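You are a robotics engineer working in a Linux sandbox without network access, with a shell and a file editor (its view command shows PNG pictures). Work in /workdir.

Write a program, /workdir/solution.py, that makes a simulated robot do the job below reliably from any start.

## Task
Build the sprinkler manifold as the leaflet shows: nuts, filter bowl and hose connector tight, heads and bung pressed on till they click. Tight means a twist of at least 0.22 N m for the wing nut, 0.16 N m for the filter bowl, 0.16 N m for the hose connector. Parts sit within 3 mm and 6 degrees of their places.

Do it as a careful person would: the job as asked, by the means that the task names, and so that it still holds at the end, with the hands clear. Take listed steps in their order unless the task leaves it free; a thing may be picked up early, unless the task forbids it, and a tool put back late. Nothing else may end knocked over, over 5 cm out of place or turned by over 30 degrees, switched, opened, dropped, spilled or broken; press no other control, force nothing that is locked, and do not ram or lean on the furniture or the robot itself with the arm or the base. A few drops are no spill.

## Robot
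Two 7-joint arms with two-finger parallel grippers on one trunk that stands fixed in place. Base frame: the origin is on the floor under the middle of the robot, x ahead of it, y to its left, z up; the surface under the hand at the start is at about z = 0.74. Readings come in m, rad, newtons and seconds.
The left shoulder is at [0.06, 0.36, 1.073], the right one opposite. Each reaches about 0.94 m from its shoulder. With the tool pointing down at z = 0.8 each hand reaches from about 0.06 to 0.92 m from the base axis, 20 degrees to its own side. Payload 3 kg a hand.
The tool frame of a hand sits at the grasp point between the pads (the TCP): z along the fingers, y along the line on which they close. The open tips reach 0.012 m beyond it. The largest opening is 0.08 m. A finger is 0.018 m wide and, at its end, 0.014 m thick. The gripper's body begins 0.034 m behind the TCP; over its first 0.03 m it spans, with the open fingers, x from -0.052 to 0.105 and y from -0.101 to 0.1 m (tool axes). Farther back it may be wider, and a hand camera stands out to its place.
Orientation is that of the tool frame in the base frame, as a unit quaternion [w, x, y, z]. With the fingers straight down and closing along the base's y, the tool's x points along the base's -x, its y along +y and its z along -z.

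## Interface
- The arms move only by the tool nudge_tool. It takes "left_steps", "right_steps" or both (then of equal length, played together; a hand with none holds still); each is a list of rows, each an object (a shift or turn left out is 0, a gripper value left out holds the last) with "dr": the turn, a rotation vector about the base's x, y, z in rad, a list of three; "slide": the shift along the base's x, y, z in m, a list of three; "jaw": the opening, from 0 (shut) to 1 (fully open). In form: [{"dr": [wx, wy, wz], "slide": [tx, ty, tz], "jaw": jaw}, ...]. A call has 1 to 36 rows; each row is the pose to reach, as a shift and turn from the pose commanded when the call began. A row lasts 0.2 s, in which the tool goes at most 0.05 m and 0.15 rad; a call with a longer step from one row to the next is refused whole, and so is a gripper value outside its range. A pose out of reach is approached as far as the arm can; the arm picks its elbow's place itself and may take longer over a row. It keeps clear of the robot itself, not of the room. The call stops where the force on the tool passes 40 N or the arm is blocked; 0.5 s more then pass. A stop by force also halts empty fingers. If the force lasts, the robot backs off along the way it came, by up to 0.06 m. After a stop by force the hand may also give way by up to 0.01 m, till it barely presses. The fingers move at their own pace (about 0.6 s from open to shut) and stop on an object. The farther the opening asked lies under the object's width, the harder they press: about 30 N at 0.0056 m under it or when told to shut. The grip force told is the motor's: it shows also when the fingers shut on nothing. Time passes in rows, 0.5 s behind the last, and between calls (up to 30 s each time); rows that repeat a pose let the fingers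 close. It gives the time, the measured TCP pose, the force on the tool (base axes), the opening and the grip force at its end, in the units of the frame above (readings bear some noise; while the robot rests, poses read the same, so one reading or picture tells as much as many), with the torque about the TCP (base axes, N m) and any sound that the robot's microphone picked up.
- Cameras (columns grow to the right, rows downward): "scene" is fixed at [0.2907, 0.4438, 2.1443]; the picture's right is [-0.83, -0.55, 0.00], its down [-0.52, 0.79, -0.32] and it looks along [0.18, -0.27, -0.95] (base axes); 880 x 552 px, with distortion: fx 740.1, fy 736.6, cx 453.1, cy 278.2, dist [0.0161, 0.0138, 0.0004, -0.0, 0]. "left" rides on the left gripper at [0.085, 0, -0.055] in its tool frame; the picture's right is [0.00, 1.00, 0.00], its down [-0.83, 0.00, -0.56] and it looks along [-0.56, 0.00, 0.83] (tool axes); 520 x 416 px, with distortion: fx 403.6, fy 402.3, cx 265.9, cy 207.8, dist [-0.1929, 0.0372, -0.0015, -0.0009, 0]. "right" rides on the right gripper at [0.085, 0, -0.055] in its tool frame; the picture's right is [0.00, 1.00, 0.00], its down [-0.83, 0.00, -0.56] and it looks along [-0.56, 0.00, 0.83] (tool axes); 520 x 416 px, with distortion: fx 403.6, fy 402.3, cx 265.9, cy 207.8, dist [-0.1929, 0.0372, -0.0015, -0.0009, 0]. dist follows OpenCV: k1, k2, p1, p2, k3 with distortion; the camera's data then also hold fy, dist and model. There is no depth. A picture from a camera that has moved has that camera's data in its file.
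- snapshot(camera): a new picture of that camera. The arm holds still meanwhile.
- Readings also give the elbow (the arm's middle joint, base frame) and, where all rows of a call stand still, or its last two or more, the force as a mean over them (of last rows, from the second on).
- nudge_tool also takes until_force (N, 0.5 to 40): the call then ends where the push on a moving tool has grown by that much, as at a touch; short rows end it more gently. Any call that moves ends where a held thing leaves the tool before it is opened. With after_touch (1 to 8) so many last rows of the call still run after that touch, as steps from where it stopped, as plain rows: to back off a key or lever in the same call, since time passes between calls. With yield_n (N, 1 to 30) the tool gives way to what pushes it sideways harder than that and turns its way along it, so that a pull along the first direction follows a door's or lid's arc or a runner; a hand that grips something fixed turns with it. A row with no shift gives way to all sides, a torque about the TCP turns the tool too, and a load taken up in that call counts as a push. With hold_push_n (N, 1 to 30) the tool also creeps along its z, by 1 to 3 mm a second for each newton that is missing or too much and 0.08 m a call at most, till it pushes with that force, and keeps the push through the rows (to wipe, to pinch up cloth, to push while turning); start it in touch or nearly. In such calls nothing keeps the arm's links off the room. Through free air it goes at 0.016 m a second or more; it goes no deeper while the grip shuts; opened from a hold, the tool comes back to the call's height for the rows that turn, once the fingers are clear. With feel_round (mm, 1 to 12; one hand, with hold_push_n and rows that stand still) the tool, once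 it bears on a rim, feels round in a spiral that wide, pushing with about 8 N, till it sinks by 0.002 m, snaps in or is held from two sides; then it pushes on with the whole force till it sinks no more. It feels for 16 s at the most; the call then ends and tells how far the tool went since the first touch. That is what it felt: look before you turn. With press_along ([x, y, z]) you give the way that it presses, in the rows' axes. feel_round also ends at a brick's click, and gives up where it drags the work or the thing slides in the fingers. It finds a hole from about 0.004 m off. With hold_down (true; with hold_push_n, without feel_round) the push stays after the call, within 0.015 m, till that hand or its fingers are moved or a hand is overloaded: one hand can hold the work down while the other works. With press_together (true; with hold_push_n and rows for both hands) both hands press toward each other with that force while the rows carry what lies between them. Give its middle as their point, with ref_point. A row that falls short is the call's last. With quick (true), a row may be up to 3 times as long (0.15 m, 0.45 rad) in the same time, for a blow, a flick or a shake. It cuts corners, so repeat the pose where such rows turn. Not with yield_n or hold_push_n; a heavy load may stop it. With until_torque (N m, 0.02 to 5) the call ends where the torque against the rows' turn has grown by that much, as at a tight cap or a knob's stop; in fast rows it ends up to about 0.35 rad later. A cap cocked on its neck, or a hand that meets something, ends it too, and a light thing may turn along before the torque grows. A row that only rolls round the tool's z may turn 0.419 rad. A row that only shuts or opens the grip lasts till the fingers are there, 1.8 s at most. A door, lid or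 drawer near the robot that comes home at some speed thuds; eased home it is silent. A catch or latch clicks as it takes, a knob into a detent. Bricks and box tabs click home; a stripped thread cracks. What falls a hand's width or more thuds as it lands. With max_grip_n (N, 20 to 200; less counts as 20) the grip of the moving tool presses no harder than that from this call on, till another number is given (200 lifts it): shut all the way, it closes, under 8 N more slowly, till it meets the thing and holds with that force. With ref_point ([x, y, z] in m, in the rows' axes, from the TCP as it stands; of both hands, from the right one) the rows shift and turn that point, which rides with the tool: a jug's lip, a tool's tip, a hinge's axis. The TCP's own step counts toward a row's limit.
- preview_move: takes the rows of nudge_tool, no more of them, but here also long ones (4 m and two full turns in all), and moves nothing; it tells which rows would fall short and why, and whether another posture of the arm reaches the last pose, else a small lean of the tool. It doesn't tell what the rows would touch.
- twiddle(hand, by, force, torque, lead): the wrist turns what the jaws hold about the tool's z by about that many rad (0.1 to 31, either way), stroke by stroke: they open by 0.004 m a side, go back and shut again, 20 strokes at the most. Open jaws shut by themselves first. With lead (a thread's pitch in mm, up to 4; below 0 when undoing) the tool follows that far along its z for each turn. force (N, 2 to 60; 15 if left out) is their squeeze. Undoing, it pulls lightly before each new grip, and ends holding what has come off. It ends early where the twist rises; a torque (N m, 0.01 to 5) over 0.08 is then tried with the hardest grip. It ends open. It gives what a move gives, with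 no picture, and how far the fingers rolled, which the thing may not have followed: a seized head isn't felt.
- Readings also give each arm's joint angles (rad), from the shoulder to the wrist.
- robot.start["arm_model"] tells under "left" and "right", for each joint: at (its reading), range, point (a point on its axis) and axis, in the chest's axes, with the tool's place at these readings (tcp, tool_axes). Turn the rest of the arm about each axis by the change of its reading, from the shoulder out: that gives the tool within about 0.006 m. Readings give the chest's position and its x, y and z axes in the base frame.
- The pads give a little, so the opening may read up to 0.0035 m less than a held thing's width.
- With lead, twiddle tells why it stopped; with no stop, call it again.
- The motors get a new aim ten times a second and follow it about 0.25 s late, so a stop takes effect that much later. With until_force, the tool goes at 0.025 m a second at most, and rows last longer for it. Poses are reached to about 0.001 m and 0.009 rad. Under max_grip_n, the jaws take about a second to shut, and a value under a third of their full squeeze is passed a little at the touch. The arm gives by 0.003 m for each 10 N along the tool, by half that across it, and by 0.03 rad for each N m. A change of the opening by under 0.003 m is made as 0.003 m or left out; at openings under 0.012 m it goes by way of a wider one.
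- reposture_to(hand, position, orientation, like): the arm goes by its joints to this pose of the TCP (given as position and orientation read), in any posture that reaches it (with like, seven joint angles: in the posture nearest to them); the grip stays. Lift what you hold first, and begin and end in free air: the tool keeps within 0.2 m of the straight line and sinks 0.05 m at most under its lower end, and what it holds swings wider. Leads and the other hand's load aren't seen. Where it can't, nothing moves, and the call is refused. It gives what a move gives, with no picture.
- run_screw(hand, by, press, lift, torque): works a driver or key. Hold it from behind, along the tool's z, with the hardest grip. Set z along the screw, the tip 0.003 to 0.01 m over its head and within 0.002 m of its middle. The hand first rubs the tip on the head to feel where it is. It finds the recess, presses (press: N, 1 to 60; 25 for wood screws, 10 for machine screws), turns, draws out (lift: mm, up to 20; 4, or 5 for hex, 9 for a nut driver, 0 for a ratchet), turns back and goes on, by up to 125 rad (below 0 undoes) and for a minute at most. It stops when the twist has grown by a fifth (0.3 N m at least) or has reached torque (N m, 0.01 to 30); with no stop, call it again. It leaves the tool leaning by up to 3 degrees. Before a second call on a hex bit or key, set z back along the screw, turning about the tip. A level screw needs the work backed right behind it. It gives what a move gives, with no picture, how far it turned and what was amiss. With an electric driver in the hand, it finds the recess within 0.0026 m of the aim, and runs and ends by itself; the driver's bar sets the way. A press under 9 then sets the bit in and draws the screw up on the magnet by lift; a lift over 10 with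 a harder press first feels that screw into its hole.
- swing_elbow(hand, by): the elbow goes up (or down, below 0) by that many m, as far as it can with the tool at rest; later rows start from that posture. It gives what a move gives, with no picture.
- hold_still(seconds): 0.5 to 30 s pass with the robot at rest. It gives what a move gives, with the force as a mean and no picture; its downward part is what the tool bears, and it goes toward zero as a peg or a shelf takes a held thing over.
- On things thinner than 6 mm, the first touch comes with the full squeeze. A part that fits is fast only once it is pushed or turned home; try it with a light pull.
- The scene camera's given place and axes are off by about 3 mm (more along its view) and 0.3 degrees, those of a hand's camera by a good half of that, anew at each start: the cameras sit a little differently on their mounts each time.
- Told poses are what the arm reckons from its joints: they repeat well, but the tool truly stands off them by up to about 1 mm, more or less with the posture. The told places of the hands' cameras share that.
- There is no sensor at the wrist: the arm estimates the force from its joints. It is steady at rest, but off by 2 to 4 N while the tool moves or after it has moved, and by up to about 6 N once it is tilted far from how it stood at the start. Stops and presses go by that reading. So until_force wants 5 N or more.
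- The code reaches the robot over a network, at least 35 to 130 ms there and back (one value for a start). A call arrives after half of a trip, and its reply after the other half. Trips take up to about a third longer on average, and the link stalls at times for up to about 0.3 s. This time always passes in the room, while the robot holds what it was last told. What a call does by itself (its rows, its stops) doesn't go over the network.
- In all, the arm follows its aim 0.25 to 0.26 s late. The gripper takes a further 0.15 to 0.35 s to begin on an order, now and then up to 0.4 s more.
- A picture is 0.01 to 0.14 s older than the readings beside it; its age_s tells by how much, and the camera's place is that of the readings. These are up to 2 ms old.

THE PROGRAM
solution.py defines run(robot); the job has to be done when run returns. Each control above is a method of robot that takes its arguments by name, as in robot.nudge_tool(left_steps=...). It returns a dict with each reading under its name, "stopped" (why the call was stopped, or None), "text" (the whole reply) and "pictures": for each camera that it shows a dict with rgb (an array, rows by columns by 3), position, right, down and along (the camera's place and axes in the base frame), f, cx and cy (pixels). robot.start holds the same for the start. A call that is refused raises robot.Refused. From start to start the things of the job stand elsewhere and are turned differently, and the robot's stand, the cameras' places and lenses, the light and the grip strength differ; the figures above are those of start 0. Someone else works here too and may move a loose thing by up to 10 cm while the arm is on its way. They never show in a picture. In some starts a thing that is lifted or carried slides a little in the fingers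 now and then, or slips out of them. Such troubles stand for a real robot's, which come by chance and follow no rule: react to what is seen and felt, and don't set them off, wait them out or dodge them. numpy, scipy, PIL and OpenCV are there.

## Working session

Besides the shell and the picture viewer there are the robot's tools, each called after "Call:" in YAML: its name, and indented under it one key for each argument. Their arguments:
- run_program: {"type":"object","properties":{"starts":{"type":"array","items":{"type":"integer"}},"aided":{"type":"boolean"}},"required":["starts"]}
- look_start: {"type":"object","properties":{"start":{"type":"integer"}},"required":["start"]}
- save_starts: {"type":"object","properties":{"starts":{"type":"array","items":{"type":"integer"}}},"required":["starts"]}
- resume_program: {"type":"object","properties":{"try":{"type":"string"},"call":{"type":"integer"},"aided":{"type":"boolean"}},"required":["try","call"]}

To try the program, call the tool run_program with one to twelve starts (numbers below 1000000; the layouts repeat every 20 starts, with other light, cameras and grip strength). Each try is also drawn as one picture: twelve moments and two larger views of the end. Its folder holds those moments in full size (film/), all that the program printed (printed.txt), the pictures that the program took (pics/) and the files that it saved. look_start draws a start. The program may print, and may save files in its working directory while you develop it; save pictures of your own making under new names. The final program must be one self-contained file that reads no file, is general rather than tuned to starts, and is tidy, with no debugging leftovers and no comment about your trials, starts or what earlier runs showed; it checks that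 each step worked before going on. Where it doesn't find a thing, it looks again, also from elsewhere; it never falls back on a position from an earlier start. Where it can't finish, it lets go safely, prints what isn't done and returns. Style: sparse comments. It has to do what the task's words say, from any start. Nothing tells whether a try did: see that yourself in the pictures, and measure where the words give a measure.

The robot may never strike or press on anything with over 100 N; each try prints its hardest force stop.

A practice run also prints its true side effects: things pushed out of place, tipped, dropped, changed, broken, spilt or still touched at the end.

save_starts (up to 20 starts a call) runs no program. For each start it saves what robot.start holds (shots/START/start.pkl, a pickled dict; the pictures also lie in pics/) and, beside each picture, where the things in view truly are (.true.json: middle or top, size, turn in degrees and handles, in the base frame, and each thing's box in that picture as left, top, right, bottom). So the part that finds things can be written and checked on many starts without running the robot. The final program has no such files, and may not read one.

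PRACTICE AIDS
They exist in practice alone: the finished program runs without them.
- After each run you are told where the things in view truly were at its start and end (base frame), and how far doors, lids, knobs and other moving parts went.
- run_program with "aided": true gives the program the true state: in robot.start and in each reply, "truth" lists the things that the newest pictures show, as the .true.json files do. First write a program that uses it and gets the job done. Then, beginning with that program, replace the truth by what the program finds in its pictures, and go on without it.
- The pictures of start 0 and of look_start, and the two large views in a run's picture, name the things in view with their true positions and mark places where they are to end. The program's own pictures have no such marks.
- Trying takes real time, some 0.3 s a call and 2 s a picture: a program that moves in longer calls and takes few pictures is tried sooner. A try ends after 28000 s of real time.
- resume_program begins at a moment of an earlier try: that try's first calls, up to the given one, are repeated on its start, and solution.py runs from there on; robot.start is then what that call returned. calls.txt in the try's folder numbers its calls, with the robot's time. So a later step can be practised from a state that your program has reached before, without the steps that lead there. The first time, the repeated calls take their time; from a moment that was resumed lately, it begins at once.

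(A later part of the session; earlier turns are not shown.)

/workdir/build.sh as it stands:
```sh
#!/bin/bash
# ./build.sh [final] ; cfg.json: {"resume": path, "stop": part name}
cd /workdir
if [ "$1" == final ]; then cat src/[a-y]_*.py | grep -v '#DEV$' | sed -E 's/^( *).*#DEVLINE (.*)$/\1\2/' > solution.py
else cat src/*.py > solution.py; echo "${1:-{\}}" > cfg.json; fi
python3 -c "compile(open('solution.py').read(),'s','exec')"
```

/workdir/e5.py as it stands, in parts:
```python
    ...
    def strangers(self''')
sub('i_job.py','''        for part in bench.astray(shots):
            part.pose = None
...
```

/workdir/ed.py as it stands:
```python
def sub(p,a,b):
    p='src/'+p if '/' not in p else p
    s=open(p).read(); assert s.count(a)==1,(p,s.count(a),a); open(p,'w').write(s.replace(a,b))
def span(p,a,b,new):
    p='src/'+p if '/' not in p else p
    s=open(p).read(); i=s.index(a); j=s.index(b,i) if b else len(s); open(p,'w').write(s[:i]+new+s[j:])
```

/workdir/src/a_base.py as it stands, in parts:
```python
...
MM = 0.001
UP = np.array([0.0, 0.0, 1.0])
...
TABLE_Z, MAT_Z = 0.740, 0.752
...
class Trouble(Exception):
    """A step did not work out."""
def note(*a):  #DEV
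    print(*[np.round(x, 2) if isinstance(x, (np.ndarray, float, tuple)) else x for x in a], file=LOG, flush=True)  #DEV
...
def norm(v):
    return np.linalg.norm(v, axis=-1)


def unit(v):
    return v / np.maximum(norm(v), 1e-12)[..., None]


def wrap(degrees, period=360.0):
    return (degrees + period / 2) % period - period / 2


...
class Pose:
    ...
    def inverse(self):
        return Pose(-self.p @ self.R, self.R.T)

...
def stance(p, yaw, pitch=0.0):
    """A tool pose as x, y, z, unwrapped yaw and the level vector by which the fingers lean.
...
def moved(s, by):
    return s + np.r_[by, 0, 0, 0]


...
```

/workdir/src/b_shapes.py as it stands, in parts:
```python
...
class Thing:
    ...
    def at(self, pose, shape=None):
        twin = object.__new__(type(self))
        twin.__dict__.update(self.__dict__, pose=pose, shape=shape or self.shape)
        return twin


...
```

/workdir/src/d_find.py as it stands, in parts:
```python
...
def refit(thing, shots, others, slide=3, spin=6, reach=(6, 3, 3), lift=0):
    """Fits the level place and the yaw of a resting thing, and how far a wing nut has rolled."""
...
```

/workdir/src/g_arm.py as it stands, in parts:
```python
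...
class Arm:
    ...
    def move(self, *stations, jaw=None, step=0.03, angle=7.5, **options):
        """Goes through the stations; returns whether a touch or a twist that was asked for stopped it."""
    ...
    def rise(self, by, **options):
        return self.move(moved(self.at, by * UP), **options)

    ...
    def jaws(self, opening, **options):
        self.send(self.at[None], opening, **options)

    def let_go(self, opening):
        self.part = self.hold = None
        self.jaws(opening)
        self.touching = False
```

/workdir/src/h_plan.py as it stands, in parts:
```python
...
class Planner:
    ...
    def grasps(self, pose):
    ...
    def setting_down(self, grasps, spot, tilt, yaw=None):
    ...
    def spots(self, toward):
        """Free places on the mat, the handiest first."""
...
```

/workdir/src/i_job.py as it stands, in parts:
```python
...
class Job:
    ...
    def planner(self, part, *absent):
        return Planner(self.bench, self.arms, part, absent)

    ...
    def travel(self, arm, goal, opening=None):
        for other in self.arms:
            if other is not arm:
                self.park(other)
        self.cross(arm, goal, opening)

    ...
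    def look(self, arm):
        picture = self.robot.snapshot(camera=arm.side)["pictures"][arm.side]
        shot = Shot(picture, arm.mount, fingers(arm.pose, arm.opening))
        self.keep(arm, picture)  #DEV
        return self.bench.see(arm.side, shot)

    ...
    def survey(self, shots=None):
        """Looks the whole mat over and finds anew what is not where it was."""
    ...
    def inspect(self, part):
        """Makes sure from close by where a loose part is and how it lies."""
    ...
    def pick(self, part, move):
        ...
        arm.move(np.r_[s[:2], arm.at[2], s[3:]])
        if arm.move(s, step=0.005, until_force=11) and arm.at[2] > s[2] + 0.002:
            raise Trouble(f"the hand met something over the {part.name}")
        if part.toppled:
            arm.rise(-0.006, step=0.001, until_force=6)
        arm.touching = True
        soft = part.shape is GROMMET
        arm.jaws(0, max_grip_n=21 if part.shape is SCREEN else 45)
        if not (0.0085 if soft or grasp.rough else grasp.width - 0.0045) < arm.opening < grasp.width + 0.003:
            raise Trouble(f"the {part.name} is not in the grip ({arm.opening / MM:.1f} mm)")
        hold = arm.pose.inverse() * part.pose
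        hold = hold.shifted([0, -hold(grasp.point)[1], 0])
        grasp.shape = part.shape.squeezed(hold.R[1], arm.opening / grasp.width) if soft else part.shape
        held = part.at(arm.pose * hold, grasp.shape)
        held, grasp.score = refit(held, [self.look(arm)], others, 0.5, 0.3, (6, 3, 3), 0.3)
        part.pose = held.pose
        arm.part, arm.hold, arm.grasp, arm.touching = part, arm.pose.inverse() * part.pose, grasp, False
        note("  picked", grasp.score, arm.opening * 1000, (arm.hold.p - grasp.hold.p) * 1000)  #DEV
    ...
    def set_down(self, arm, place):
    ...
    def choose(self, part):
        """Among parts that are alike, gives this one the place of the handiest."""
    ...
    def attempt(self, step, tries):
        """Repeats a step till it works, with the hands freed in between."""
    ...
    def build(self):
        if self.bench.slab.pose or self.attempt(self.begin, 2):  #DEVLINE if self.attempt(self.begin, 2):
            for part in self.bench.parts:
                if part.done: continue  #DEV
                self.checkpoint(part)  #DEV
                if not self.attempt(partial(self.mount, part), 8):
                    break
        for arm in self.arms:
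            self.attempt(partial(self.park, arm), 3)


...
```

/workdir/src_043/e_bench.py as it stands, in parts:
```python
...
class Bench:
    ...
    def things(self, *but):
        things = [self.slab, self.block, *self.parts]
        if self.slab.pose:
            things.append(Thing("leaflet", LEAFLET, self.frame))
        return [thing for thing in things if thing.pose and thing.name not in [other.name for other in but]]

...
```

```bash
cd /workdir && cat > t28.py <<'E'
import cv2,glob,numpy as np,json
ims=[]
for k in (257,259,313,315,319,328,330,333,343,345,350,360,362,364,378,383):
    f=glob.glob('runs/048_start162/pics/%03d_*.png'%k)[0]; im=cv2.imread(f)[::-1,::-1]
    y=145 if k in (259,319,350,378) else 60 if k==383 else 190 if k in (333,364) else 208
    im=cv2.resize(im[y-60:y+60,194:314],None,fx=1.6,fy=1.6,interpolation=cv2.INTER_CUBIC); im=(255*(im/255.)**0.8).astype(np.uint8); cv2.putText(im,str(k),(4,18),0,.6,(0,255,255),2); ims.append(im)
cv2.imwrite('v/a.png',np.vstack([np.hstack(ims[i:i+8]) for i in range(0,16,8)]))
E
python3 t28.py; grep -h -A3 'move .* wing nut' runs/04[1-9]*/log.txt | grep -B2 'picked \S* \(1[0-9]\|2[0-9]\)\.' | grep -v hover | sed 's/  */ /g' | tr '\n' ' ' | sed 's/--/\n/g' | cut -c1-140
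```

```text
 move right wing nut left 42/-10 -93/-10 3.15 False 90 [182] picked 0.54 18.1 [-0.45 -0.09 -0.25] 
  move left wing nut left -24/0 -88/0 3.08 False 90 [57] picked 0.66 17.9 [-0.04 -0.1 -0.19] 
  move left wing nut right -29/10 0/10 4.36 True 0 [90] picked 0.7 14.0 [ 0.25 0.03 -0.3 ] 
  move right wing nut left -99/0 -87/0 3.28 False 90 [177] picked 0.59 17.8 [-0.15 0.04 -0.44] 
  move right wing nut left -124/10 -96/10 2.71 False 90 [182] picked 0.78 17.8 [ 0.66 -0.09 -0.09] 
  move right wing nut left 42/-10 -93/-10 3.15 False 90 [180] picked 0.49 17.5 [-0.27 -0.56 -0.26] 
  move left wing nut left 4/0 -88/0 3.13 False 90 [57] picked 0.67 17.5 [-0.33 -0.36 -0.21] 
  move right wing nut left 36/0 -95/0 3.1 False 90 [206] picked 0.64 17.8 [ 0.11 -0.31 -0.86] 
  move right wing nut left -29/0 0/0 5.4 True 0 [204] picked 0.72 14.0 [ 0.14 -0.21 -0.13] 
  move right wing nut left -98/0 -88/0 3.27 False 90 [178] picked 0.7 17.8 [ 0.65 -0.02 -0.04] 
  move right wing nut left -128/10 -96/10 2.78 False 90 [181] picked 0.7 17.8 [ 0.48 -0.01 0.6 ] 
  move left wing nut left -59/-45 60/-45 0.75 False 90 [97] picked 0.23 14.0 [ 1.28 -0.06 -0.95] 
  move right wing nut left -121/-30 -90/-30 5.26 False 90 [124] picked 0.65 17.9 [ 0.88 -0.1 -1.15] 
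  move left wing nut left 60/-45 -30/-45 1.54 False 90 [95] picked 0.13 14.6 [ 0.22 0.19 -0.12] 
  move right wing nut left -51/-30 0/-30 5.52 False 90 [67] picked 0.5 17.4 [ 0.8 -0.45 -0.02] 
  move left wing nut left -11/-30 -90/-30 4.65 False 90 [141] picked 0.69 27.4 [ 0.18 -0.15 0.03] 
  move left wing nut left 4/0 -88/0 3.13 False 90 [57] picked 0.73 18.0 [-0.23 -0.2 -0.4 ] 
```

View /workdir/v/a.png

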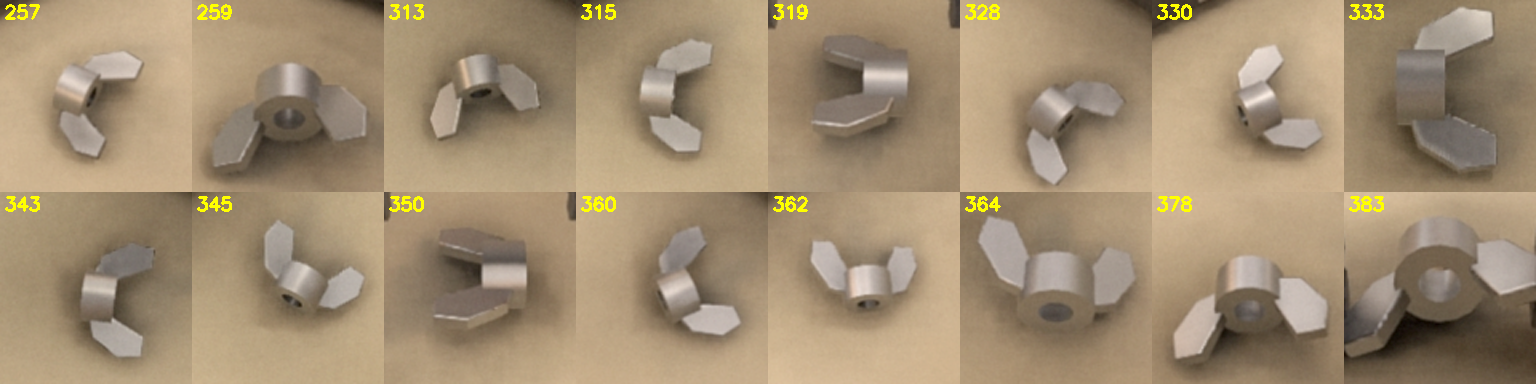

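```bash
cd /workdir && cat > e7.py <<'E'
from ed import *
sub('i_job.py','''        if not (0.0085 if soft or grasp.rough else grasp.width - 0.0045) < arm.opening < grasp.width + 0.003:
''','''        least = 0.0085 if soft or grasp.rough or grasp.endwise else grasp.width - 0.0045
        if not least < arm.opening < grasp.width + 0.003:
''')
sub('i_job.py','partial(self.mount, part), 8)','partial(self.mount, part), 14)')
E
python3 e7.py; cat > x10.py <<'E'
import traceback
def lay(job,nut,rng):
    P=job.planner(nut); G=P.grasps(nut.pose)
    for spot in P.spots(np.array([0.58,0.3,MAT_Z]))[:24]:
        if job.bench.frame.inverse()(spot)[1]<-0.13: continue
        for tilt in (90,):
            m=G and P.setting_down(G,spot,tilt,job.bench.frame.yaw-90+rng.uniform(-30,30) if 1<nut.pose.tilt<179 else None)
            if m: job.pick(nut,m); job.set_down(m.grasp.arm,m.place); return
    raise Trouble('cannot lay')
def trial(job,nut,v,rng):
    B=job.bench
    if job.stale: job.survey()
    job.inspect(nut)
    G=[g for g in job.planner(nut).grasps(nut.pose) if not g.endwise and norm(g.stance[4:])<1] if nut.rolled else []
    if not G or B.frame.inverse()(nut.centre)[1]<-0.16:
        lay(job,nut,rng); return False
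    g=max(G,key=lambda g:g.merit); arm=g.arm
    job.travel(arm,moved(g.stance,0.04*UP),g.width+9*MM+3*MM*(v in(2,3)))
    seen,score=refit(nut,[job.look(arm)],B.things(nut),1,2,(12,4,3),0.6)
    if score<.3: raise Trouble('moved')
    s=moved(g.stance,seen.pose(g.point)-nut.pose(g.point)); s[3]+=wrap(seen.pose.yaw-nut.pose.yaw); nut.pose=seen.pose
    high=unit(nut.pose.R[:,1]*[1,1,0])*np.sign(nut.pose.R[2,1])
    if v==2: s=moved(s,2.5*MM*high)
    if v==3: s=moved(s,-2.5*MM*high)
    if v==6: s[4:]=5*high[:2]; s=moved(s,3*MM*UP-0.6*MM*high)
    arm.move(np.r_[s[:2],arm.at[2],s[3:]]); arm.move(s,step=0.005,until_force=11)
    arm.rise(-0.006,step=0.001,until_force=6); z=arm.pose.p[2]; f=arm.force[2]
    arm.touching=True
    if v==4: arm.rise(0.0022)
    if v==5: arm.jaws(0.036,max_grip_n=45); arm.jaws(0.032)
    arm.jaws(0,max_grip_n=21 if v==1 else 45); o=arm.opening; z2=arm.pose.p[2]
    job.look(arm); n=job.robot.n
    try:
        arm.rise(0.012); o2=arm.opening; arm.rise(-0.02,step=0.0015,until_force=6)
    finally:
        note(' TRIAL',v,n,'%.1f %.1f'%(o*1000,arm.opening*1000),'z %.1f %.1f f %.1f'%((z-MAT_Z)*1000-12,(z2-MAT_Z)*1000-12,f),'roll',round(np.degrees(np.arcsin(nut.pose.R[2,1]))))
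    arm.let_go(0.042); arm.rise(0.04)
    return True
def experiment(job):
    B=job.bench; n=int(os.getcwd().split('start')[-1]); rng=np.random.default_rng(n); T0=time.time()
    job.attempt(job.begin,2); job.attempt(partial(job.mount,B.pipe),4)
    nut=B.parts[1]; job.choose(nut); V=CFG['variants']; k=[n]
    def step():
        if trial(job,nut,V[k[0]%len(V)],rng): k[0]+=1
    while time.time()-T0<CFG['minutes']*60 and k[0]-n<CFG['count']:
        if not job.attempt(step,3):
            if nut is B.parts[2]: break
            nut=B.parts[2]
    for p in B.parts: p.home=True
E
./build.sh '{"exp":"x10.py","variants":[0,1,2,3,4,5,6],"minutes":45,"count":28}'
```

```text
(no output)
```

Call:
run_program:
  starts: [162,148,150,131,143,156,159,160]
  aided: true

```text
start 162: the program ran to its end; ended at 401 s after 206 calls; force stops 0; side effects: none; picture: runs/050_start162/film.png
truly, at the start (base frame, m): manifold pipe middle [0.477, 0.055, 0.775], turned 93.0 degrees; rubber grommet middle [0.561, -0.08, 0.763], turned 93.0 degrees; long riser middle [0.704, -0.174, 0.818], turned -85.0 degrees; rubber grommet middle [0.702, -0.297, 0.763], turned -38.0 degrees; short riser middle [0.653, -0.174, 0.792], turned 69.0 degrees; rubber grommet middle [0.504, -0.322, 0.763], turned -56.0 degrees; medium riser middle [0.699, -0.115, 0.808], turned -85.0 degrees; filter screen middle [0.443, 0.311, 0.779], turned 134.0 degrees; wing nut middle [0.55, 0.091, 0.759], turned -51.0 degrees; wing nut middle [0.551, 0.377, 0.759], turned -63.0 degrees; red sprinkler head middle [0.624, -0.315, 0.765], turned -86.0 degrees; green sprinkler head middle [0.55, -0.272, 0.765], turned 177.0 degrees; blue sprinkler head middle [0.604, -0.123, 0.765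], turned -85.0 degrees; filter bowl middle [0.726, 0.503, 0.773], turned 41.0 degrees; hose connector middle [0.621, 0.368, 0.768], turned -128.0 degrees; flushing bung middle [0.535, 0.472, 0.765], turned 100.0 degrees
truly, at the end (base frame, m): manifold pipe middle [0.631, 0.114, 0.8], turned -85.0 degrees; rubber grommet middle [0.561, -0.08, 0.763], turned 93.0 degrees; long riser middle [0.704, -0.174, 0.818], turned -85.0 degrees; rubber grommet middle [0.702, -0.297, 0.763], turned -38.0 degrees; short riser middle [0.653, -0.174, 0.792], turned 69.0 degrees; medium riser middle [0.699, -0.115, 0.808], turned -85.0 degrees; filter screen middle [0.443, 0.311, 0.779], turned 134.0 degrees; wing nut middle [0.5, 0.341, 0.759], turned -100.0 degrees; wing nut middle [0.537, 0.165, 0.761], turned 147.0 degrees; red sprinkler head middle [0.624, -0.315, 0.765], turned -86.0 degrees; blue sprinkler head middle [0.604, -0.123, 0.765], turned -85.0 degrees; filter bowl middle [0.726, 0.503, 0.773], turned 41.0 degrees; hose connector middle [0.621, 0.368, 0.768], turned -128.0 degrees; flushing bung middle [0.535, 0.472, 0.765], turned 100.0 degrees
Trouble: cannot lay
Trouble: cannot lay
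Trouble: cannot lay
Trouble: cannot lay
Trouble: cannot lay
Trouble: cannot lay

start 148: the program ran to its end; ended at 1325 s after 702 calls; force stops 1, the hardest at 40 N; side effects: none; picture: runs/050_start148/film.png
truly, at the start (base frame, m): manifold pipe middle [0.546, 0.039, 0.775], turned -94.0 degrees; rubber grommet middle [0.532, -0.165, 0.763], turned -89.0 degrees; long riser middle [0.707, -0.267, 0.818], turned -94.0 degrees; rubber grommet middle [0.618, -0.414, 0.763], turned 152.0 degrees; short riser middle [0.475, -0.318, 0.792], turned 6.0 degrees; rubber grommet middle [0.632, -0.258, 0.763], turned -103.0 degrees; medium riser middle [0.712, -0.207, 0.808], turned -94.0 degrees; filter screen middle [0.534, 0.31, 0.779], turned -54.0 degrees; wing nut middle [0.721, 0.37, 0.759], turned -43.0 degrees; wing nut middle [0.735, 0.303, 0.759], turned -95.0 degrees; red sprinkler head middle [0.494, -0.21, 0.765], turned 27.0 degrees; green sprinkler head middle [0.669, -0.412, 0.765], turned 50.0 degrees; blue sprinkler head middle [0.501, -0.398, 0.765], turned -109.0 degrees; filter bowl middle [0.795, 0.396, 0.773], turned 95.0 degrees; hose connector middle [0.627, 0.436, 0.768], turned -149.0 degrees; mounting slab middle [0.693, 0.03, 0.775], turned -94.0 degrees
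truly, at the end (base frame, m): manifold pipe middle [0.682, 0.029, 0.8], turned -94.0 degrees; rubber grommet middle [0.532, -0.165, 0.763], turned -89.0 degrees; long riser middle [0.707, -0.267, 0.818], turned -94.0 degrees; rubber grommet middle [0.618, -0.414, 0.763], turned 152.0 degrees; short riser middle [0.475, -0.318, 0.792], turned 6.0 degrees; rubber grommet middle [0.632, -0.258, 0.763], turned -103.0 degrees; medium riser middle [0.712, -0.207, 0.808], turned -94.0 degrees; filter screen middle [0.534, 0.31, 0.779], turned -54.0 degrees; wing nut middle [0.689, 0.292, 0.761], turned -177.0 degrees; wing nut middle [0.568, 0.207, 0.758], turned -64.0 degrees; red sprinkler head middle [0.494, -0.21, 0.765], turned 27.0 degrees; green sprinkler head middle [0.669, -0.412, 0.765], turned 50.0 degrees; blue sprinkler head middle [0.501, -0.398, 0.765], turned -109.0 degrees; filter bowl middle [0.795, 0.396, 0.773], turned 95.0 degrees; hose connector middle [0.627, 0.436, 0.768], turned -149.0 degrees; flushing bung middle [0.547, 0.413, 0.765], turned 148.0 degrees
Trouble: cannot lay
Trouble: cannot lay
Trouble: cannot lay
Trouble: cannot lay
Trouble: cannot lay
Trouble: cannot lay

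start 150: the program ran to its end; ended at 338 s after 160 calls; force stops 0; side effects: none; picture: runs/050_start150/film.png
truly, at the start (base frame, m): manifold pipe middle [0.536, 0.023, 0.775], turned -96.0 degrees; rubber grommet middle [0.611, -0.268, 0.763], turned 105.0 degrees; long riser middle [0.689, -0.288, 0.818], turned -96.0 degrees; rubber grommet middle [0.623, -0.324, 0.763], turned -95.0 degrees; short riser middle [0.585, -0.196, 0.792], turned 116.0 degrees; rubber grommet middle [0.565, -0.343, 0.763], turned 114.0 degrees; medium riser middle [0.695, -0.228, 0.808], turned -96.0 degrees; filter screen middle [0.614, 0.364, 0.779], turned -102.0 degrees; wing nut middle [0.735, 0.391, 0.759], turned 41.0 degrees; wing nut middle [0.539, 0.392, 0.759], turned -176.0 degrees; red sprinkler head middle [0.484, -0.392, 0.765], turned -106.0 degrees; green sprinkler head middle [0.483, -0.319, 0.765], turned -142.0 degrees; blue sprinkler head middle [0.684, -0.431, 0.765], turned -46.0 degrees; filter bowl middle [0.71, 0.246, 0.773], turned 28.0 degrees; hose connector middle [0.611, 0.272, 0.768], turned 121.0 degrees; flushing bung middle [0.725, 0.334, 0.765], turned -95.0 degrees
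truly, at the end (base frame, m): manifold pipe middle [0.671, 0.009, 0.8], turned -96.0 degrees; rubber grommet middle [0.611, -0.268, 0.763], turned 105.0 degrees; long riser middle [0.689, -0.288, 0.818], turned -96.0 degrees; rubber grommet middle [0.623, -0.324, 0.763], turned -95.0 degrees; short riser middle [0.585, -0.196, 0.792], turned 116.0 degrees; rubber grommet middle [0.565, -0.343, 0.763], turned 114.0 degrees; medium riser middle [0.695, -0.228, 0.808], turned -96.0 degrees; filter screen middle [0.614, 0.364, 0.779], turned -102.0 degrees; wing nut middle [0.663, 0.357, 0.758], turned -19.0 degrees; wing nut middle [0.562, 0.188, 0.761], turned 70.0 degrees; red sprinkler head middle [0.484, -0.392, 0.765], turned -106.0 degrees; green sprinkler head middle [0.483, -0.319, 0.765], turned -142.0 degrees; blue sprinkler head middle [0.684, -0.431, 0.765], turned -46.0 degrees; filter bowl middle [0.71, 0.246, 0.773], turned 28.0 degrees; hose connector middle [0.611, 0.272, 0.768], turned 121.0 degrees; flushing bung middle [0.725, 0.334, 0.765], turned -95.0 degrees
Trouble: cannot lay
Trouble: cannot lay
Trouble: cannot lay
Trouble: cannot lay
Trouble: cannot lay
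Trouble: cannot lay

start 131: the program ran to its end; ended at 349 s after 193 calls; force stops 0; side effects: none; picture: runs/050_start131/film.png
truly, at the start (base frame, m): manifold pipe middle [0.648, 0.014, 0.775], turned -90.0 degrees; rubber grommet middle [0.656, -0.22, 0.763], turned -90.0 degrees; long riser middle [0.831, -0.279, 0.818], turned -90.0 degrees; rubber grommet middle [0.611, -0.253, 0.763], turned -12.0 degrees; short riser middle [0.878, -0.419, 0.792], turned 2.0 degrees; rubber grommet middle [0.74, -0.201, 0.763], turned -22.0 degrees; medium riser middle [0.831, -0.219, 0.808], turned -90.0 degrees; filter screen middle [0.598, 0.313, 0.779], turned 155.0 degrees; wing nut middle [0.698, 0.211, 0.759], turned 64.0 degrees; wing nut middle [0.709, 0.37, 0.759], turned -36.0 degrees; red sprinkler head middle [0.776, -0.353, 0.765], turned 151.0 degrees; green sprinkler head middle [0.715, -0.092, 0.765], turned 90.0 degrees; blue sprinkler head middle [0.648, -0.406, 0.765], turned 162.0 degrees; filter bowl middle [0.772, 0.298, 0.774], turned -93.0 degrees; hose connector middle [0.616, 0.384, 0.768], turned -178.0 degrees; flushing bung middle [0.616, 0.253, 0.765], turned -13.0 degrees
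truly, at the end (base frame, m): manifold pipe middle [0.783, 0.015, 0.8], turned -90.0 degrees; long riser middle [0.831, -0.279, 0.818], turned -90.0 degrees; short riser middle [0.878, -0.419, 0.792], turned 2.0 degrees; medium riser middle [0.831, -0.219, 0.808], turned -90.0 degrees; filter screen middle [0.598, 0.313, 0.779], turned 155.0 degrees; wing nut middle [0.681, 0.223, 0.761], turned 79.0 degrees; wing nut middle [0.723, 0.374, 0.761], turned -10.0 degrees; red sprinkler head middle [0.776, -0.353, 0.765], turned 151.0 degrees; blue sprinkler head middle [0.648, -0.406, 0.765], turned 162.0 degrees; filter bowl middle [0.772, 0.298, 0.774], turned -93.0 degrees; hose connector middle [0.616, 0.384, 0.768], turned -178.0 degrees; flushing bung middle [0.616, 0.253, 0.765], turned -13.0 degrees
Trouble: cannot lay
Trouble: cannot lay
Trouble: cannot lay
Trouble: cannot lay
Trouble: cannot lay
Trouble: cannot lay

start 143: the program ran to its end; ended at 561 s after 276 calls; force stops 0; side effects: none; picture: runs/050_start143/film.png
truly, at the start (base frame, m): manifold pipe middle [0.5, 0.001, 0.775], turned -95.0 degrees; rubber grommet middle [0.45, -0.403, 0.763], turned -4.0 degrees; long riser middle [0.655, -0.309, 0.818], turned -95.0 degrees; rubber grommet middle [0.427, -0.283, 0.763], turned -141.0 degrees; short riser middle [0.609, -0.331, 0.792], turned -18.0 degrees; rubber grommet middle [0.519, -0.45, 0.763], turned -9.0 degrees; medium riser middle [0.661, -0.249, 0.808], turned -95.0 degrees; filter screen middle [0.604, 0.316, 0.779], turned 92.0 degrees; wing nut middle [0.568, 0.244, 0.759], turned -169.0 degrees; wing nut middle [0.484, 0.299, 0.759], turned 69.0 degrees; red sprinkler head middle [0.595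, -0.377, 0.765], turned 173.0 degrees; green sprinkler head middle [0.423, -0.357, 0.765], turned -102.0 degrees; blue sprinkler head middle [0.7, -0.443, 0.765], turned -123.0 degrees; filter bowl middle [0.698, 0.404, 0.773], turned -138.0 degrees; hose connector middle [0.527, 0.364, 0.768], turned 47.0 degrees; flushing bung middle [0.539, 0.202, 0.765], turned -119.0 degrees
truly, at the end (base frame, m): manifold pipe middle [0.634, -0.012, 0.8], turned -95.0 degrees; rubber grommet middle [0.45, -0.403, 0.763], turned -4.0 degrees; long riser middle [0.655, -0.309, 0.818], turned -95.0 degrees; short riser middle [0.609, -0.331, 0.792], turned -18.0 degrees; rubber grommet middle [0.519, -0.45, 0.763], turned -9.0 degrees; filter screen middle [0.604, 0.316, 0.779], turned 92.0 degrees; wing nut middle [0.706, 0.247, 0.761], turned 57.0 degrees; wing nut middle [0.551, 0.301, 0.759], turned -67.0 degrees; red sprinkler head middle [0.595, -0.377, 0.765], turned 173.0 degrees; green sprinkler head middle [0.423, -0.357, 0.765], turned -102.0 degrees; blue sprinkler head middle [0.7, -0.443, 0.765], turned -123.0 degrees; filter bowl middle [0.698, 0.404, 0.773], turned -138.0 degrees; hose connector middle [0.527, 0.364, 0.768], turned 47.0 degrees; flushing bung middle [0.539, 0.202, 0.765], turned -119.0 degrees; riser block middle [0.655, -0.309, 0.764], turned -95.0 degrees
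Trouble: the pipe slipped out of the hand
Trouble: cannot lay
Trouble: cannot lay
Trouble: cannot lay
Trouble: cannot lay
Trouble: cannot lay
Trouble: cannot lay

start 156: the program ran to its end; ended at 334 s after 158 calls; force stops 0; side effects: none; picture: runs/050_start156/film.png
truly, at the start (base frame, m): manifold pipe middle [0.521, 0.153, 0.775], turned -86.0 degrees; rubber grommet middle [0.614, -0.057, 0.763], turned -81.0 degrees; long riser middle [0.721, -0.129, 0.818], turned -86.0 degrees; rubber grommet middle [0.68, -0.284, 0.763], turned 81.0 degrees; short riser middle [0.514, -0.129, 0.792], turned 146.0 degrees; rubber grommet middle [0.502, -0.183, 0.763], turned 54.0 degrees; medium riser middle [0.718, -0.069, 0.808], turned -86.0 degrees; filter screen middle [0.723, 0.535, 0.779], turned -73.0 degrees; wing nut middle [0.674, 0.583, 0.759], turned 37.0 degrees; wing nut middle [0.591, 0.402, 0.759], turned 150.0 degrees; red sprinkler head middle [0.635, -0.234, 0.765], turned -139.0 degrees; green sprinkler head middle [0.759, -0.26, 0.765], turned 171.0 degrees; blue sprinkler head middle [0.799, -0.211, 0.765], turned -137.0 degrees; filter bowl middle [0.471, 0.512, 0.773], turned -44.0 degrees; hose connector middle [0.669, 0.386, 0.768], turned 138.0 degrees; flushing bung middle [0.512, 0.413, 0.765], turned -100.0 degrees
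truly, at the end (base frame, m): manifold pipe middle [0.656, 0.161, 0.8], turned -86.0 degrees; rubber grommet middle [0.614, -0.057, 0.763], turned -81.0 degrees; long riser middle [0.721, -0.129, 0.818], turned -86.0 degrees; rubber grommet middle [0.68, -0.284, 0.763], turned 81.0 degrees; short riser middle [0.514, -0.129, 0.792], turned 146.0 degrees; rubber grommet middle [0.502, -0.183, 0.763], turned 54.0 degrees; medium riser middle [0.718, -0.069, 0.808], turned -86.0 degrees; filter screen middle [0.723, 0.535, 0.779], turned -73.0 degrees; wing nut middle [0.588, 0.139, 0.759], turned -142.0 degrees; wing nut middle [0.541, 0.255, 0.761], turned 26.0 degrees; red sprinkler head middle [0.635, -0.234, 0.765], turned -139.0 degrees; green sprinkler head middle [0.759, -0.26, 0.765], turned 171.0 degrees; blue sprinkler head middle [0.799, -0.211, 0.765], turned -137.0 degrees; filter bowl middle [0.471, 0.512, 0.773], turned -44.0 degrees; hose connector middle [0.669, 0.386, 0.768], turned 138.0 degrees; flushing bung middle [0.512, 0.413, 0.765], turned -100.0 degrees
Trouble: cannot lay
Trouble: cannot lay
Trouble: cannot lay
Trouble: cannot lay
Trouble: cannot lay
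Trouble: cannot lay

start 159: the program ran to its end; ended at 565 s after 320 calls; force stops 0; side effects: none; picture: runs/050_start159/film.png
truly, at the start (base frame, m): manifold pipe middle [0.519, 0.035, 0.775], turned -89.0 degrees; rubber grommet middle [0.556, -0.373, 0.763], turned -95.0 degrees; long riser middle [0.708, -0.255, 0.818], turned -89.0 degrees; rubber grommet middle [0.643, -0.329, 0.763], turned -172.0 degrees; short riser middle [0.645, -0.244, 0.792], turned -155.0 degrees; rubber grommet middle [0.554, -0.17, 0.763], turned -151.0 degrees; medium riser middle [0.707, -0.195, 0.808], turned -89.0 degrees; filter screen middle [0.482, 0.365, 0.779], turned -28.0 degrees; wing nut middle [0.733, 0.44, 0.759], turned 17.0 degrees; wing nut middle [0.493, 0.3, 0.759], turned 164.0 degrees; red sprinkler head middle [0.735, -0.384, 0.765], turned -174.0 degrees; green sprinkler head middle [0.504, -0.347, 0.765], turned 74.0 degrees; blue sprinkler head middle [0.495, -0.186, 0.765], turned 176.0 degrees; filter bowl middle [0.622, 0.327, 0.773], turned -143.0 degrees; hose connector middle [0.62, 0.421, 0.768], turned 86.0 degrees; flushing bung middle [0.525, 0.246, 0.765], turned 5.0 degrees
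truly, at the end (base frame, m): manifold pipe middle [0.655, 0.037, 0.8], turned -89.0 degrees; rubber grommet middle [0.556, -0.373, 0.763], turned -95.0 degrees; long riser middle [0.708, -0.255, 0.818], turned -89.0 degrees; rubber grommet middle [0.643, -0.329, 0.763], turned -172.0 degrees; short riser middle [0.645, -0.244, 0.792], turned -155.0 degrees; rubber grommet middle [0.554, -0.17, 0.763], turned -151.0 degrees; medium riser middle [0.707, -0.195, 0.808], turned -89.0 degrees; filter screen middle [0.482, 0.365, 0.779], turned -28.0 degrees; wing nut middle [0.574, 0.197, 0.758], turned -46.0 degrees; wing nut middle [0.776, 0.289, 0.761], turned -78.0 degrees; red sprinkler head middle [0.735, -0.384, 0.765], turned -174.0 degrees; green sprinkler head middle [0.504, -0.347, 0.765], turned 74.0 degrees; blue sprinkler head middle [0.495, -0.186, 0.765], turned 176.0 degrees; filter bowl middle [0.622, 0.327, 0.773], turned -143.0 degrees; hose connector middle [0.62, 0.421, 0.768], turned 86.0 degrees; flushing bung middle [0.525, 0.246, 0.765], turned 5.0 degrees
Trouble: cannot lay
Trouble: cannot lay
Trouble: cannot lay
Trouble: cannot lay
Trouble: cannot lay
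Trouble: cannot lay

start 160: the program ran to its end; ended at 986 s after 561 calls; force stops 1, the hardest at 40 N; side effects: none; picture: runs/050_start160/film.png
truly, at the start (base frame, m): manifold pipe middle [0.53, 0.013, 0.775], turned -96.0 degrees; rubber grommet middle [0.487, -0.171, 0.763], turned 161.0 degrees; long riser middle [0.679, -0.3, 0.818], turned -96.0 degrees; rubber grommet middle [0.53, -0.242, 0.763], turned -159.0 degrees; short riser middle [0.745, -0.403, 0.762], turned 50.0 degrees; rubber grommet middle [0.451, -0.335, 0.763], turned -150.0 degrees; medium riser middle [0.686, -0.24, 0.808], turned -96.0 degrees; filter screen middle [0.518, 0.237, 0.779], turned 4.0 degrees; wing nut middle [0.564, 0.304, 0.759], turned -125.0 degrees; wing nut middle [0.555, 0.368, 0.759], turned -53.0 degrees; red sprinkler head middle [0.598, -0.25, 0.765], turned -165.0 degrees; green sprinkler head middle [0.541, -0.177, 0.765], turned 154.0 degrees; blue sprinkler head middle [0.584, -0.091, 0.765], turned -14.0 degrees; filter bowl middle [0.687, 0.37, 0.773], turned -179.0 degrees; hose connector middle [0.754, 0.35, 0.768], turned 78.0 degrees; flushing bung middle [0.842, 0.352, 0.765], turned 54.0 degrees
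truly, at the end (base frame, m): manifold pipe middle [0.665, -0.002, 0.8], turned -97.0 degrees; rubber grommet middle [0.487, -0.171, 0.763], turned 161.0 degrees; long riser middle [0.679, -0.3, 0.818], turned -96.0 degrees; rubber grommet middle [0.53, -0.242, 0.763], turned -159.0 degrees; short riser middle [0.745, -0.403, 0.762], turned 50.0 degrees; rubber grommet middle [0.451, -0.335, 0.763], turned -150.0 degrees; medium riser middle [0.686, -0.24, 0.808], turned -96.0 degrees; filter screen middle [0.518, 0.237, 0.779], turned 4.0 degrees; wing nut middle [0.583, 0.316, 0.759], turned -64.0 degrees; wing nut middle [0.668, 0.264, 0.761], turned -136.0 degrees; red sprinkler head middle [0.598, -0.25, 0.765], turned -165.0 degrees; green sprinkler head middle [0.541, -0.177, 0.765], turned 154.0 degrees; blue sprinkler head middle [0.584, -0.091, 0.765], turned -14.0 degrees; filter bowl middle [0.687, 0.37, 0.773], turned -179.0 degrees; hose connector middle [0.754, 0.35, 0.768], turned 78.0 degrees; flushing bung middle [0.842, 0.352, 0.765], turned 54.0 degrees
Trouble: cannot lay
Trouble: cannot lay
Trouble: cannot lay
Trouble: cannot lay
Trouble: cannot lay
Trouble: cannot lay
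```

```bash
cd /workdir && ls && ls runs | tail -20 && grep TRIAL runs/050*/log.txt | head -120
```

```text
build.sh
c1.py
cal.pkl
cfg.json
cp.py
cr.py
dev.py
e1.py
e2.py
e3.py
e4.py
e5.py
e6.py
e7.py
ed.py
gs.py
hs.py
insp.py
l1.sh
last.sh
lg.py
lib0.py
lp.py
mc.pkl
mc.py
mc_f0.txt
mc_f1.txt
mc_fail.txt
mem.sh
mont.py
mq.py
mq2.py
na.py
np_.py
old
ov.py
pics
pn.py
pv.py
py
q1.py
q2.py
q3.py
q4.py
q5.py
raw.py
rp.py
runs
shots
show.py
sl.py
solution.py
src
src_043
st.py
start0
t1.py
t10.py
t11.py
t12.py
t13.py
t14.py
t15.py
t16.py
t17.py
t18.py
t19.py
t2.py
t20.py
t21.py
t22.py
t23.py
t24.py
t25.py
t26.py
t27.py
t28.py
t3.py
t4.py
t5.py
t6.py
t7.py
t8.py
t9.py
tq.py
und.py
v
vis.py
x0.py
x1.py
x10.py
x2.py
x3.py
x4.py
x5.py
x6.py
x7.py
x8.py
x9.py
048_start159
048_start160
048_start161
048_start162
049_start143
049_start147
049_start149
049_start153
049_start156
049_start158
049_start159
049_start160
050_start131
050_start143
050_start148
050_start150
050_start156
050_start159
050_start160
050_start162
runs/050_start131/log.txt:[53][60] TRIAL 5 60 30.8 30.8 z 0.5 0.4 f 0.6 roll 19
runs/050_start131/log.txt:[71][76] TRIAL 6 76 14.4 14.4 z 3.6 11.3 f 0.3 roll 19
runs/050_start131/log.txt:[102][107] TRIAL 0 107 30.8 30.8 z 0.6 0.5 f 1.1 roll 18
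runs/050_start131/log.txt:[118][123] TRIAL 1 123 31.6 31.6 z 0.8 0.7 f 0.5 roll 18
runs/050_start131/log.txt:[134][139] TRIAL 2 139 30.8 30.8 z 0.5 0.5 f 1.0 roll 19
runs/050_start131/log.txt:[150][155] TRIAL 3 155 31.2 31.2 z 0.5 0.5 f 1.4 roll 19
runs/050_start131/log.txt:[166][172] TRIAL 4 172 0.0 0.0 z 0.5 2.9 f 0.3 roll 18
runs/050_start143/log.txt:[123][128] TRIAL 3 128 13.0 13.0 z 0.2 7.8 f -0.4 roll 20
runs/050_start143/log.txt:[249][255] TRIAL 4 255 0.0 0.0 z 0.1 2.3 f 0.1 roll -20
runs/050_start148/log.txt:[69][74] TRIAL 1 74 31.5 31.5 z 0.0 0.0 f -0.1 roll -19
runs/050_start148/log.txt:[85][90] TRIAL 2 90 31.2 31.2 z 0.1 0.2 f 0.8 roll -19
runs/050_start148/log.txt:[101][106] TRIAL 3 106 2.3 2.3 z 0.1 0.1 f 0.4 roll -19
runs/050_start148/log.txt:[147][153] TRIAL 4 153 12.9 12.9 z 1.0 10.0 f 1.3 roll -20
runs/050_start148/log.txt:[212][219] TRIAL 5 219 31.2 31.2 z 0.8 0.8 f 0.7 roll 19
runs/050_start148/log.txt:[230][235] TRIAL 6 235 31.5 31.5 z 3.6 3.6 f -0.3 roll 19
runs/050_start148/log.txt:[246][251] TRIAL 0 251 31.2 31.2 z 0.6 0.6 f 0.9 roll 19
runs/050_start148/log.txt:[262][267] TRIAL 1 267 31.5 31.5 z 0.8 0.8 f 1.8 roll 20
runs/050_start148/log.txt:[278][283] TRIAL 2 283 31.5 31.2 z 0.6 0.7 f 1.0 roll 19
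runs/050_start148/log.txt:[294][299] TRIAL 3 299 12.9 12.9 z 0.7 7.9 f -0.8 roll 20
runs/050_start148/log.txt:[360][366] TRIAL 4 366 12.9 12.9 z 0.7 7.5 f 0.3 roll 20
runs/050_start148/log.txt:[395][402] TRIAL 5 402 31.2 31.2 z 0.7 0.7 f 1.0 roll 19
runs/050_start148/log.txt:[413][418] TRIAL 6 418 15.6 15.6 z 3.7 11.4 f -1.4 roll 20
runs/050_start148/log.txt:[447][452] TRIAL 0 452 31.2 31.2 z 0.7 0.7 f -0.3 roll 19
runs/050_start148/log.txt:[463][468] TRIAL 1 468 31.5 31.5 z 0.7 0.8 f 0.1 roll 21
runs/050_start148/log.txt:[479][484] TRIAL 2 484 31.2 31.2 z 0.6 0.5 f 0.8 roll 20
runs/050_start148/log.txt:[559][564] TRIAL 3 564 30.4 12.9 z 0.8 1.7 f 1.9 roll 19
runs/050_start148/log.txt:[592][598] TRIAL 4 598 12.9 12.9 z 0.8 7.8 f 0.8 roll 20
runs/050_start148/log.txt:[659][666] TRIAL 5 666 31.2 31.2 z 0.7 0.7 f 0.3 roll -19
runs/050_start148/log.txt:[677][682] TRIAL 6 682 10.3 10.3 z 3.5 8.5 f 0.8 roll -19
runs/050_start150/log.txt:[70][75] TRIAL 3 75 3.2 3.2 z 0.2 -0.1 f -0.5 roll 18
runs/050_start150/log.txt:[86][92] TRIAL 4 92 2.0 2.0 z 0.3 3.1 f -0.6 roll -20
runs/050_start150/log.txt: TRIAL 5 139 30.9 8.8 z 0.4 1.3 f 0.9 roll -19
runs/050_start156/log.txt:[69][74] TRIAL 2 74 31.5 31.5 z 0.4 0.5 f 1.3 roll 19
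runs/050_start156/log.txt:[85][90] TRIAL 3 90 0.0 0.0 z 0.4 0.4 f 0.5 roll 19
runs/050_start156/log.txt:[132][138] TRIAL 4 138 13.2 13.2 z 0.7 7.0 f 1.1 roll 19
runs/050_start159/log.txt:[70][77] TRIAL 5 77 31.2 31.2 z 0.1 0.2 f 3.9 roll 19
runs/050_start159/log.txt:[88][93] TRIAL 6 93 31.9 31.9 z 3.4 3.4 f 2.7 roll 20
runs/050_start159/log.txt:[104][109] TRIAL 0 109 31.2 31.2 z 0.2 0.1 f 3.7 roll 20
runs/050_start159/log.txt:[120][125] TRIAL 1 125 31.9 31.5 z 0.2 0.2 f 2.4 roll 20
runs/050_start159/log.txt:[136][141] TRIAL 2 141 31.2 31.2 z 0.1 0.2 f 3.0 roll 20
runs/050_start159/log.txt:[152][157] TRIAL 3 157 31.5 31.5 z 0.2 0.3 f 2.9 roll 21
runs/050_start159/log.txt:[168][174] TRIAL 4 174 12.9 12.9 z 0.3 7.1 f 4.2 roll 19
runs/050_start159/log.txt:[214][221] TRIAL 5 221 31.2 31.2 z 0.3 0.3 f -1.0 roll 21
runs/050_start159/log.txt:[232][237] TRIAL 6 237 31.9 31.9 z 3.1 3.3 f 0.0 roll 20
runs/050_start159/log.txt:[247][252] TRIAL 0 252 31.5 31.2 z 0.3 0.3 f 1.4 roll 20
runs/050_start159/log.txt:[263][268] TRIAL 1 268 31.9 31.5 z 0.1 0.1 f 1.4 roll 20
runs/050_start159/log.txt:[279][284] TRIAL 2 284 31.5 31.2 z 0.3 0.3 f 0.1 roll 20
runs/050_start159/log.txt:[295][300] TRIAL 3 300 30.0 12.9 z 0.2 2.3 f 1.7 roll 19
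runs/050_start160/log.txt:[69][74] TRIAL 6 74 31.8 31.8 z 3.3 3.3 f 0.8 roll -20
runs/050_start160/log.txt:[85][90] TRIAL 0 90 31.2 31.2 z 0.4 0.4 f 2.1 roll -20
runs/050_start160/log.txt:[101][106] TRIAL 1 106 31.6 31.6 z 0.2 0.2 f 0.9 roll -20
runs/050_start160/log.txt:[117][122] TRIAL 2 122 31.6 31.6 z 0.4 0.4 f 0.8 roll -20
runs/050_start160/log.txt:[133][138] TRIAL 3 138 30.8 30.8 z 0.2 0.2 f 1.2 roll -20
runs/050_start160/log.txt:[149][155] TRIAL 4 155 31.2 31.2 z 0.3 2.0 f 2.0 roll -20
runs/050_start160/log.txt:[166][173] TRIAL 5 173 31.2 31.2 z 0.3 0.3 f 1.2 roll -20
runs/050_start160/log.txt:[184][189] TRIAL 6 189 31.8 31.8 z 2.9 3.2 f 0.1 roll -20
runs/050_start160/log.txt:[200][205] TRIAL 0 205 31.2 31.2 z 0.3 0.2 f 1.1 roll -20
runs/050_start160/log.txt:[216][221] TRIAL 1 221 31.6 31.6 z 0.3 0.2 f 0.6 roll -20
runs/050_start160/log.txt:[232][237] TRIAL 2 237 31.6 31.6 z 0.2 0.2 f 2.2 roll -20
runs/050_start160/log.txt:[248][253] TRIAL 3 253 30.8 30.8 z 0.3 0.3 f 1.2 roll -20
runs/050_start160/log.txt:[264][270] TRIAL 4 270 13.2 20.0 z 0.4 7.6 f 2.5 roll -19
runs/050_start162/log.txt: TRIAL 1 74 31.0 9.2 z 0.8 2.6 f 0.0 roll -20
runs/050_start162/log.txt: TRIAL 2 136 30.7 8.4 z 0.6 2.1 f 1.3 roll 20
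runs/050_start162/log.txt:[163][168] TRIAL 3 168 12.9 12.9 z 0.6 8.3 f 0.0 roll -20
runs/050_start162/log.txt:[179][185] TRIAL 4 185 2.2 2.2 z 0.8 2.7 f 0.1 roll -19
```

```bash
cd /workdir && cat build.sh && ls src && wc -l src/* && cat x10.py 2>/dev/null || cat src/x10.py
```

```text
#!/bin/bash
# ./build.sh [final] ; cfg.json: {"resume": path, "stop": part name}
cd /workdir
if [ "$1" == final ]; then cat src/[a-y]_*.py | grep -v '#DEV$' | sed -E 's/^( *).*#DEVLINE (.*)$/\1\2/' > solution.py
else cat src/*.py > solution.py; echo "${1:-{\}}" > cfg.json; fi
python3 -c "compile(open('solution.py').read(),'s','exec')"
a_base.py
b_shapes.py
c_sight.py
d_find.py
e_bench.py
f_room.py
g_arm.py
h_plan.py
i_job.py
z_dev.py
   142 src/a_base.py
   215 src/b_shapes.py
   194 src/c_sight.py
   190 src/d_find.py
   160 src/e_bench.py
    63 src/f_room.py
   153 src/g_arm.py
   341 src/h_plan.py
   627 src/i_job.py
    83 src/z_dev.py
  2168 total
import traceback
def lay(job,nut,rng):
    P=job.planner(nut); G=P.grasps(nut.pose)
    for spot in P.spots(np.array([0.58,0.3,MAT_Z]))[:24]:
        if job.bench.frame.inverse()(spot)[1]<-0.13: continue
        for tilt in (90,):
            m=G and P.setting_down(G,spot,tilt,job.bench.frame.yaw-90+rng.uniform(-30,30) if 1<nut.pose.tilt<179 else None)
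            if m: job.pick(nut,m); job.set_down(m.grasp.arm,m.place); return
    raise Trouble('cannot lay')
def trial(job,nut,v,rng):
    B=job.bench
    if job.stale: job.survey()
    job.inspect(nut)
    G=[g for g in job.planner(nut).grasps(nut.pose) if not g.endwise and norm(g.stance[4:])<1] if nut.rolled else []
    if not G or B.frame.inverse()(nut.centre)[1]<-0.16:
        lay(job,nut,rng); return False
    g=max(G,key=lambda g:g.merit); arm=g.arm
    job.travel(arm,moved(g.stance,0.04*UP),g.width+9*MM+3*MM*(v in(2,3)))
    seen,score=refit(nut,[job.look(arm)],B.things(nut),1,2,(12,4,3),0.6)
    if score<.3: raise Trouble('moved')
    s=moved(g.stance,seen.pose(g.point)-nut.pose(g.point)); s[3]+=wrap(seen.pose.yaw-nut.pose.yaw); nut.pose=seen.pose
    high=unit(nut.pose.R[:,1]*[1,1,0])*np.sign(nut.pose.R[2,1])
    if v==2: s=moved(s,2.5*MM*high)
    if v==3: s=moved(s,-2.5*MM*high)
    if v==6: s[4:]=5*high[:2]; s=moved(s,3*MM*UP-0.6*MM*high)
    arm.move(np.r_[s[:2],arm.at[2],s[3:]]); arm.move(s,step=0.005,until_force=11)
    arm.rise(-0.006,step=0.001,until_force=6); z=arm.pose.p[2]; f=arm.force[2]
    arm.touching=True
    if v==4: arm.rise(0.0022)
    if v==5: arm.jaws(0.036,max_grip_n=45); arm.jaws(0.032)
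    arm.jaws(0,max_grip_n=21 if v==1 else 45); o=arm.opening; z2=arm.pose.p[2]
    job.look(arm); n=job.robot.n
    try:
        arm.rise(0.012); o2=arm.opening; arm.rise(-0.02,step=0.0015,until_force=6)
    finally:
        note(' TRIAL',v,n,'%.1f %.1f'%(o*1000,arm.opening*1000),'z %.1f %.1f f %.1f'%((z-MAT_Z)*1000-12,(z2-MAT_Z)*1000-12,f),'roll',round(np.degrees(np.arcsin(nut.pose.R[2,1]))))
    arm.let_go(0.042); arm.rise(0.04)
    return True
def experiment(job):
    B=job.bench; n=int(os.getcwd().split('start')[-1]); rng=np.random.default_rng(n); T0=time.time()
    job.attempt(job.begin,2); job.attempt(partial(job.mount,B.pipe),4)
    nut=B.parts[1]; job.choose(nut); V=CFG['variants']; k=[n]
    def step():
        if trial(job,nut,V[k[0]%len(V)],rng): k[0]+=1
    while time.time()-T0<CFG['minutes']*60 and k[0]-n<CFG['count']:
        if not job.attempt(step,3):
            if nut is B.parts[2]: break
            nut=B.parts[2]
    for p in B.parts: p.home=True
```

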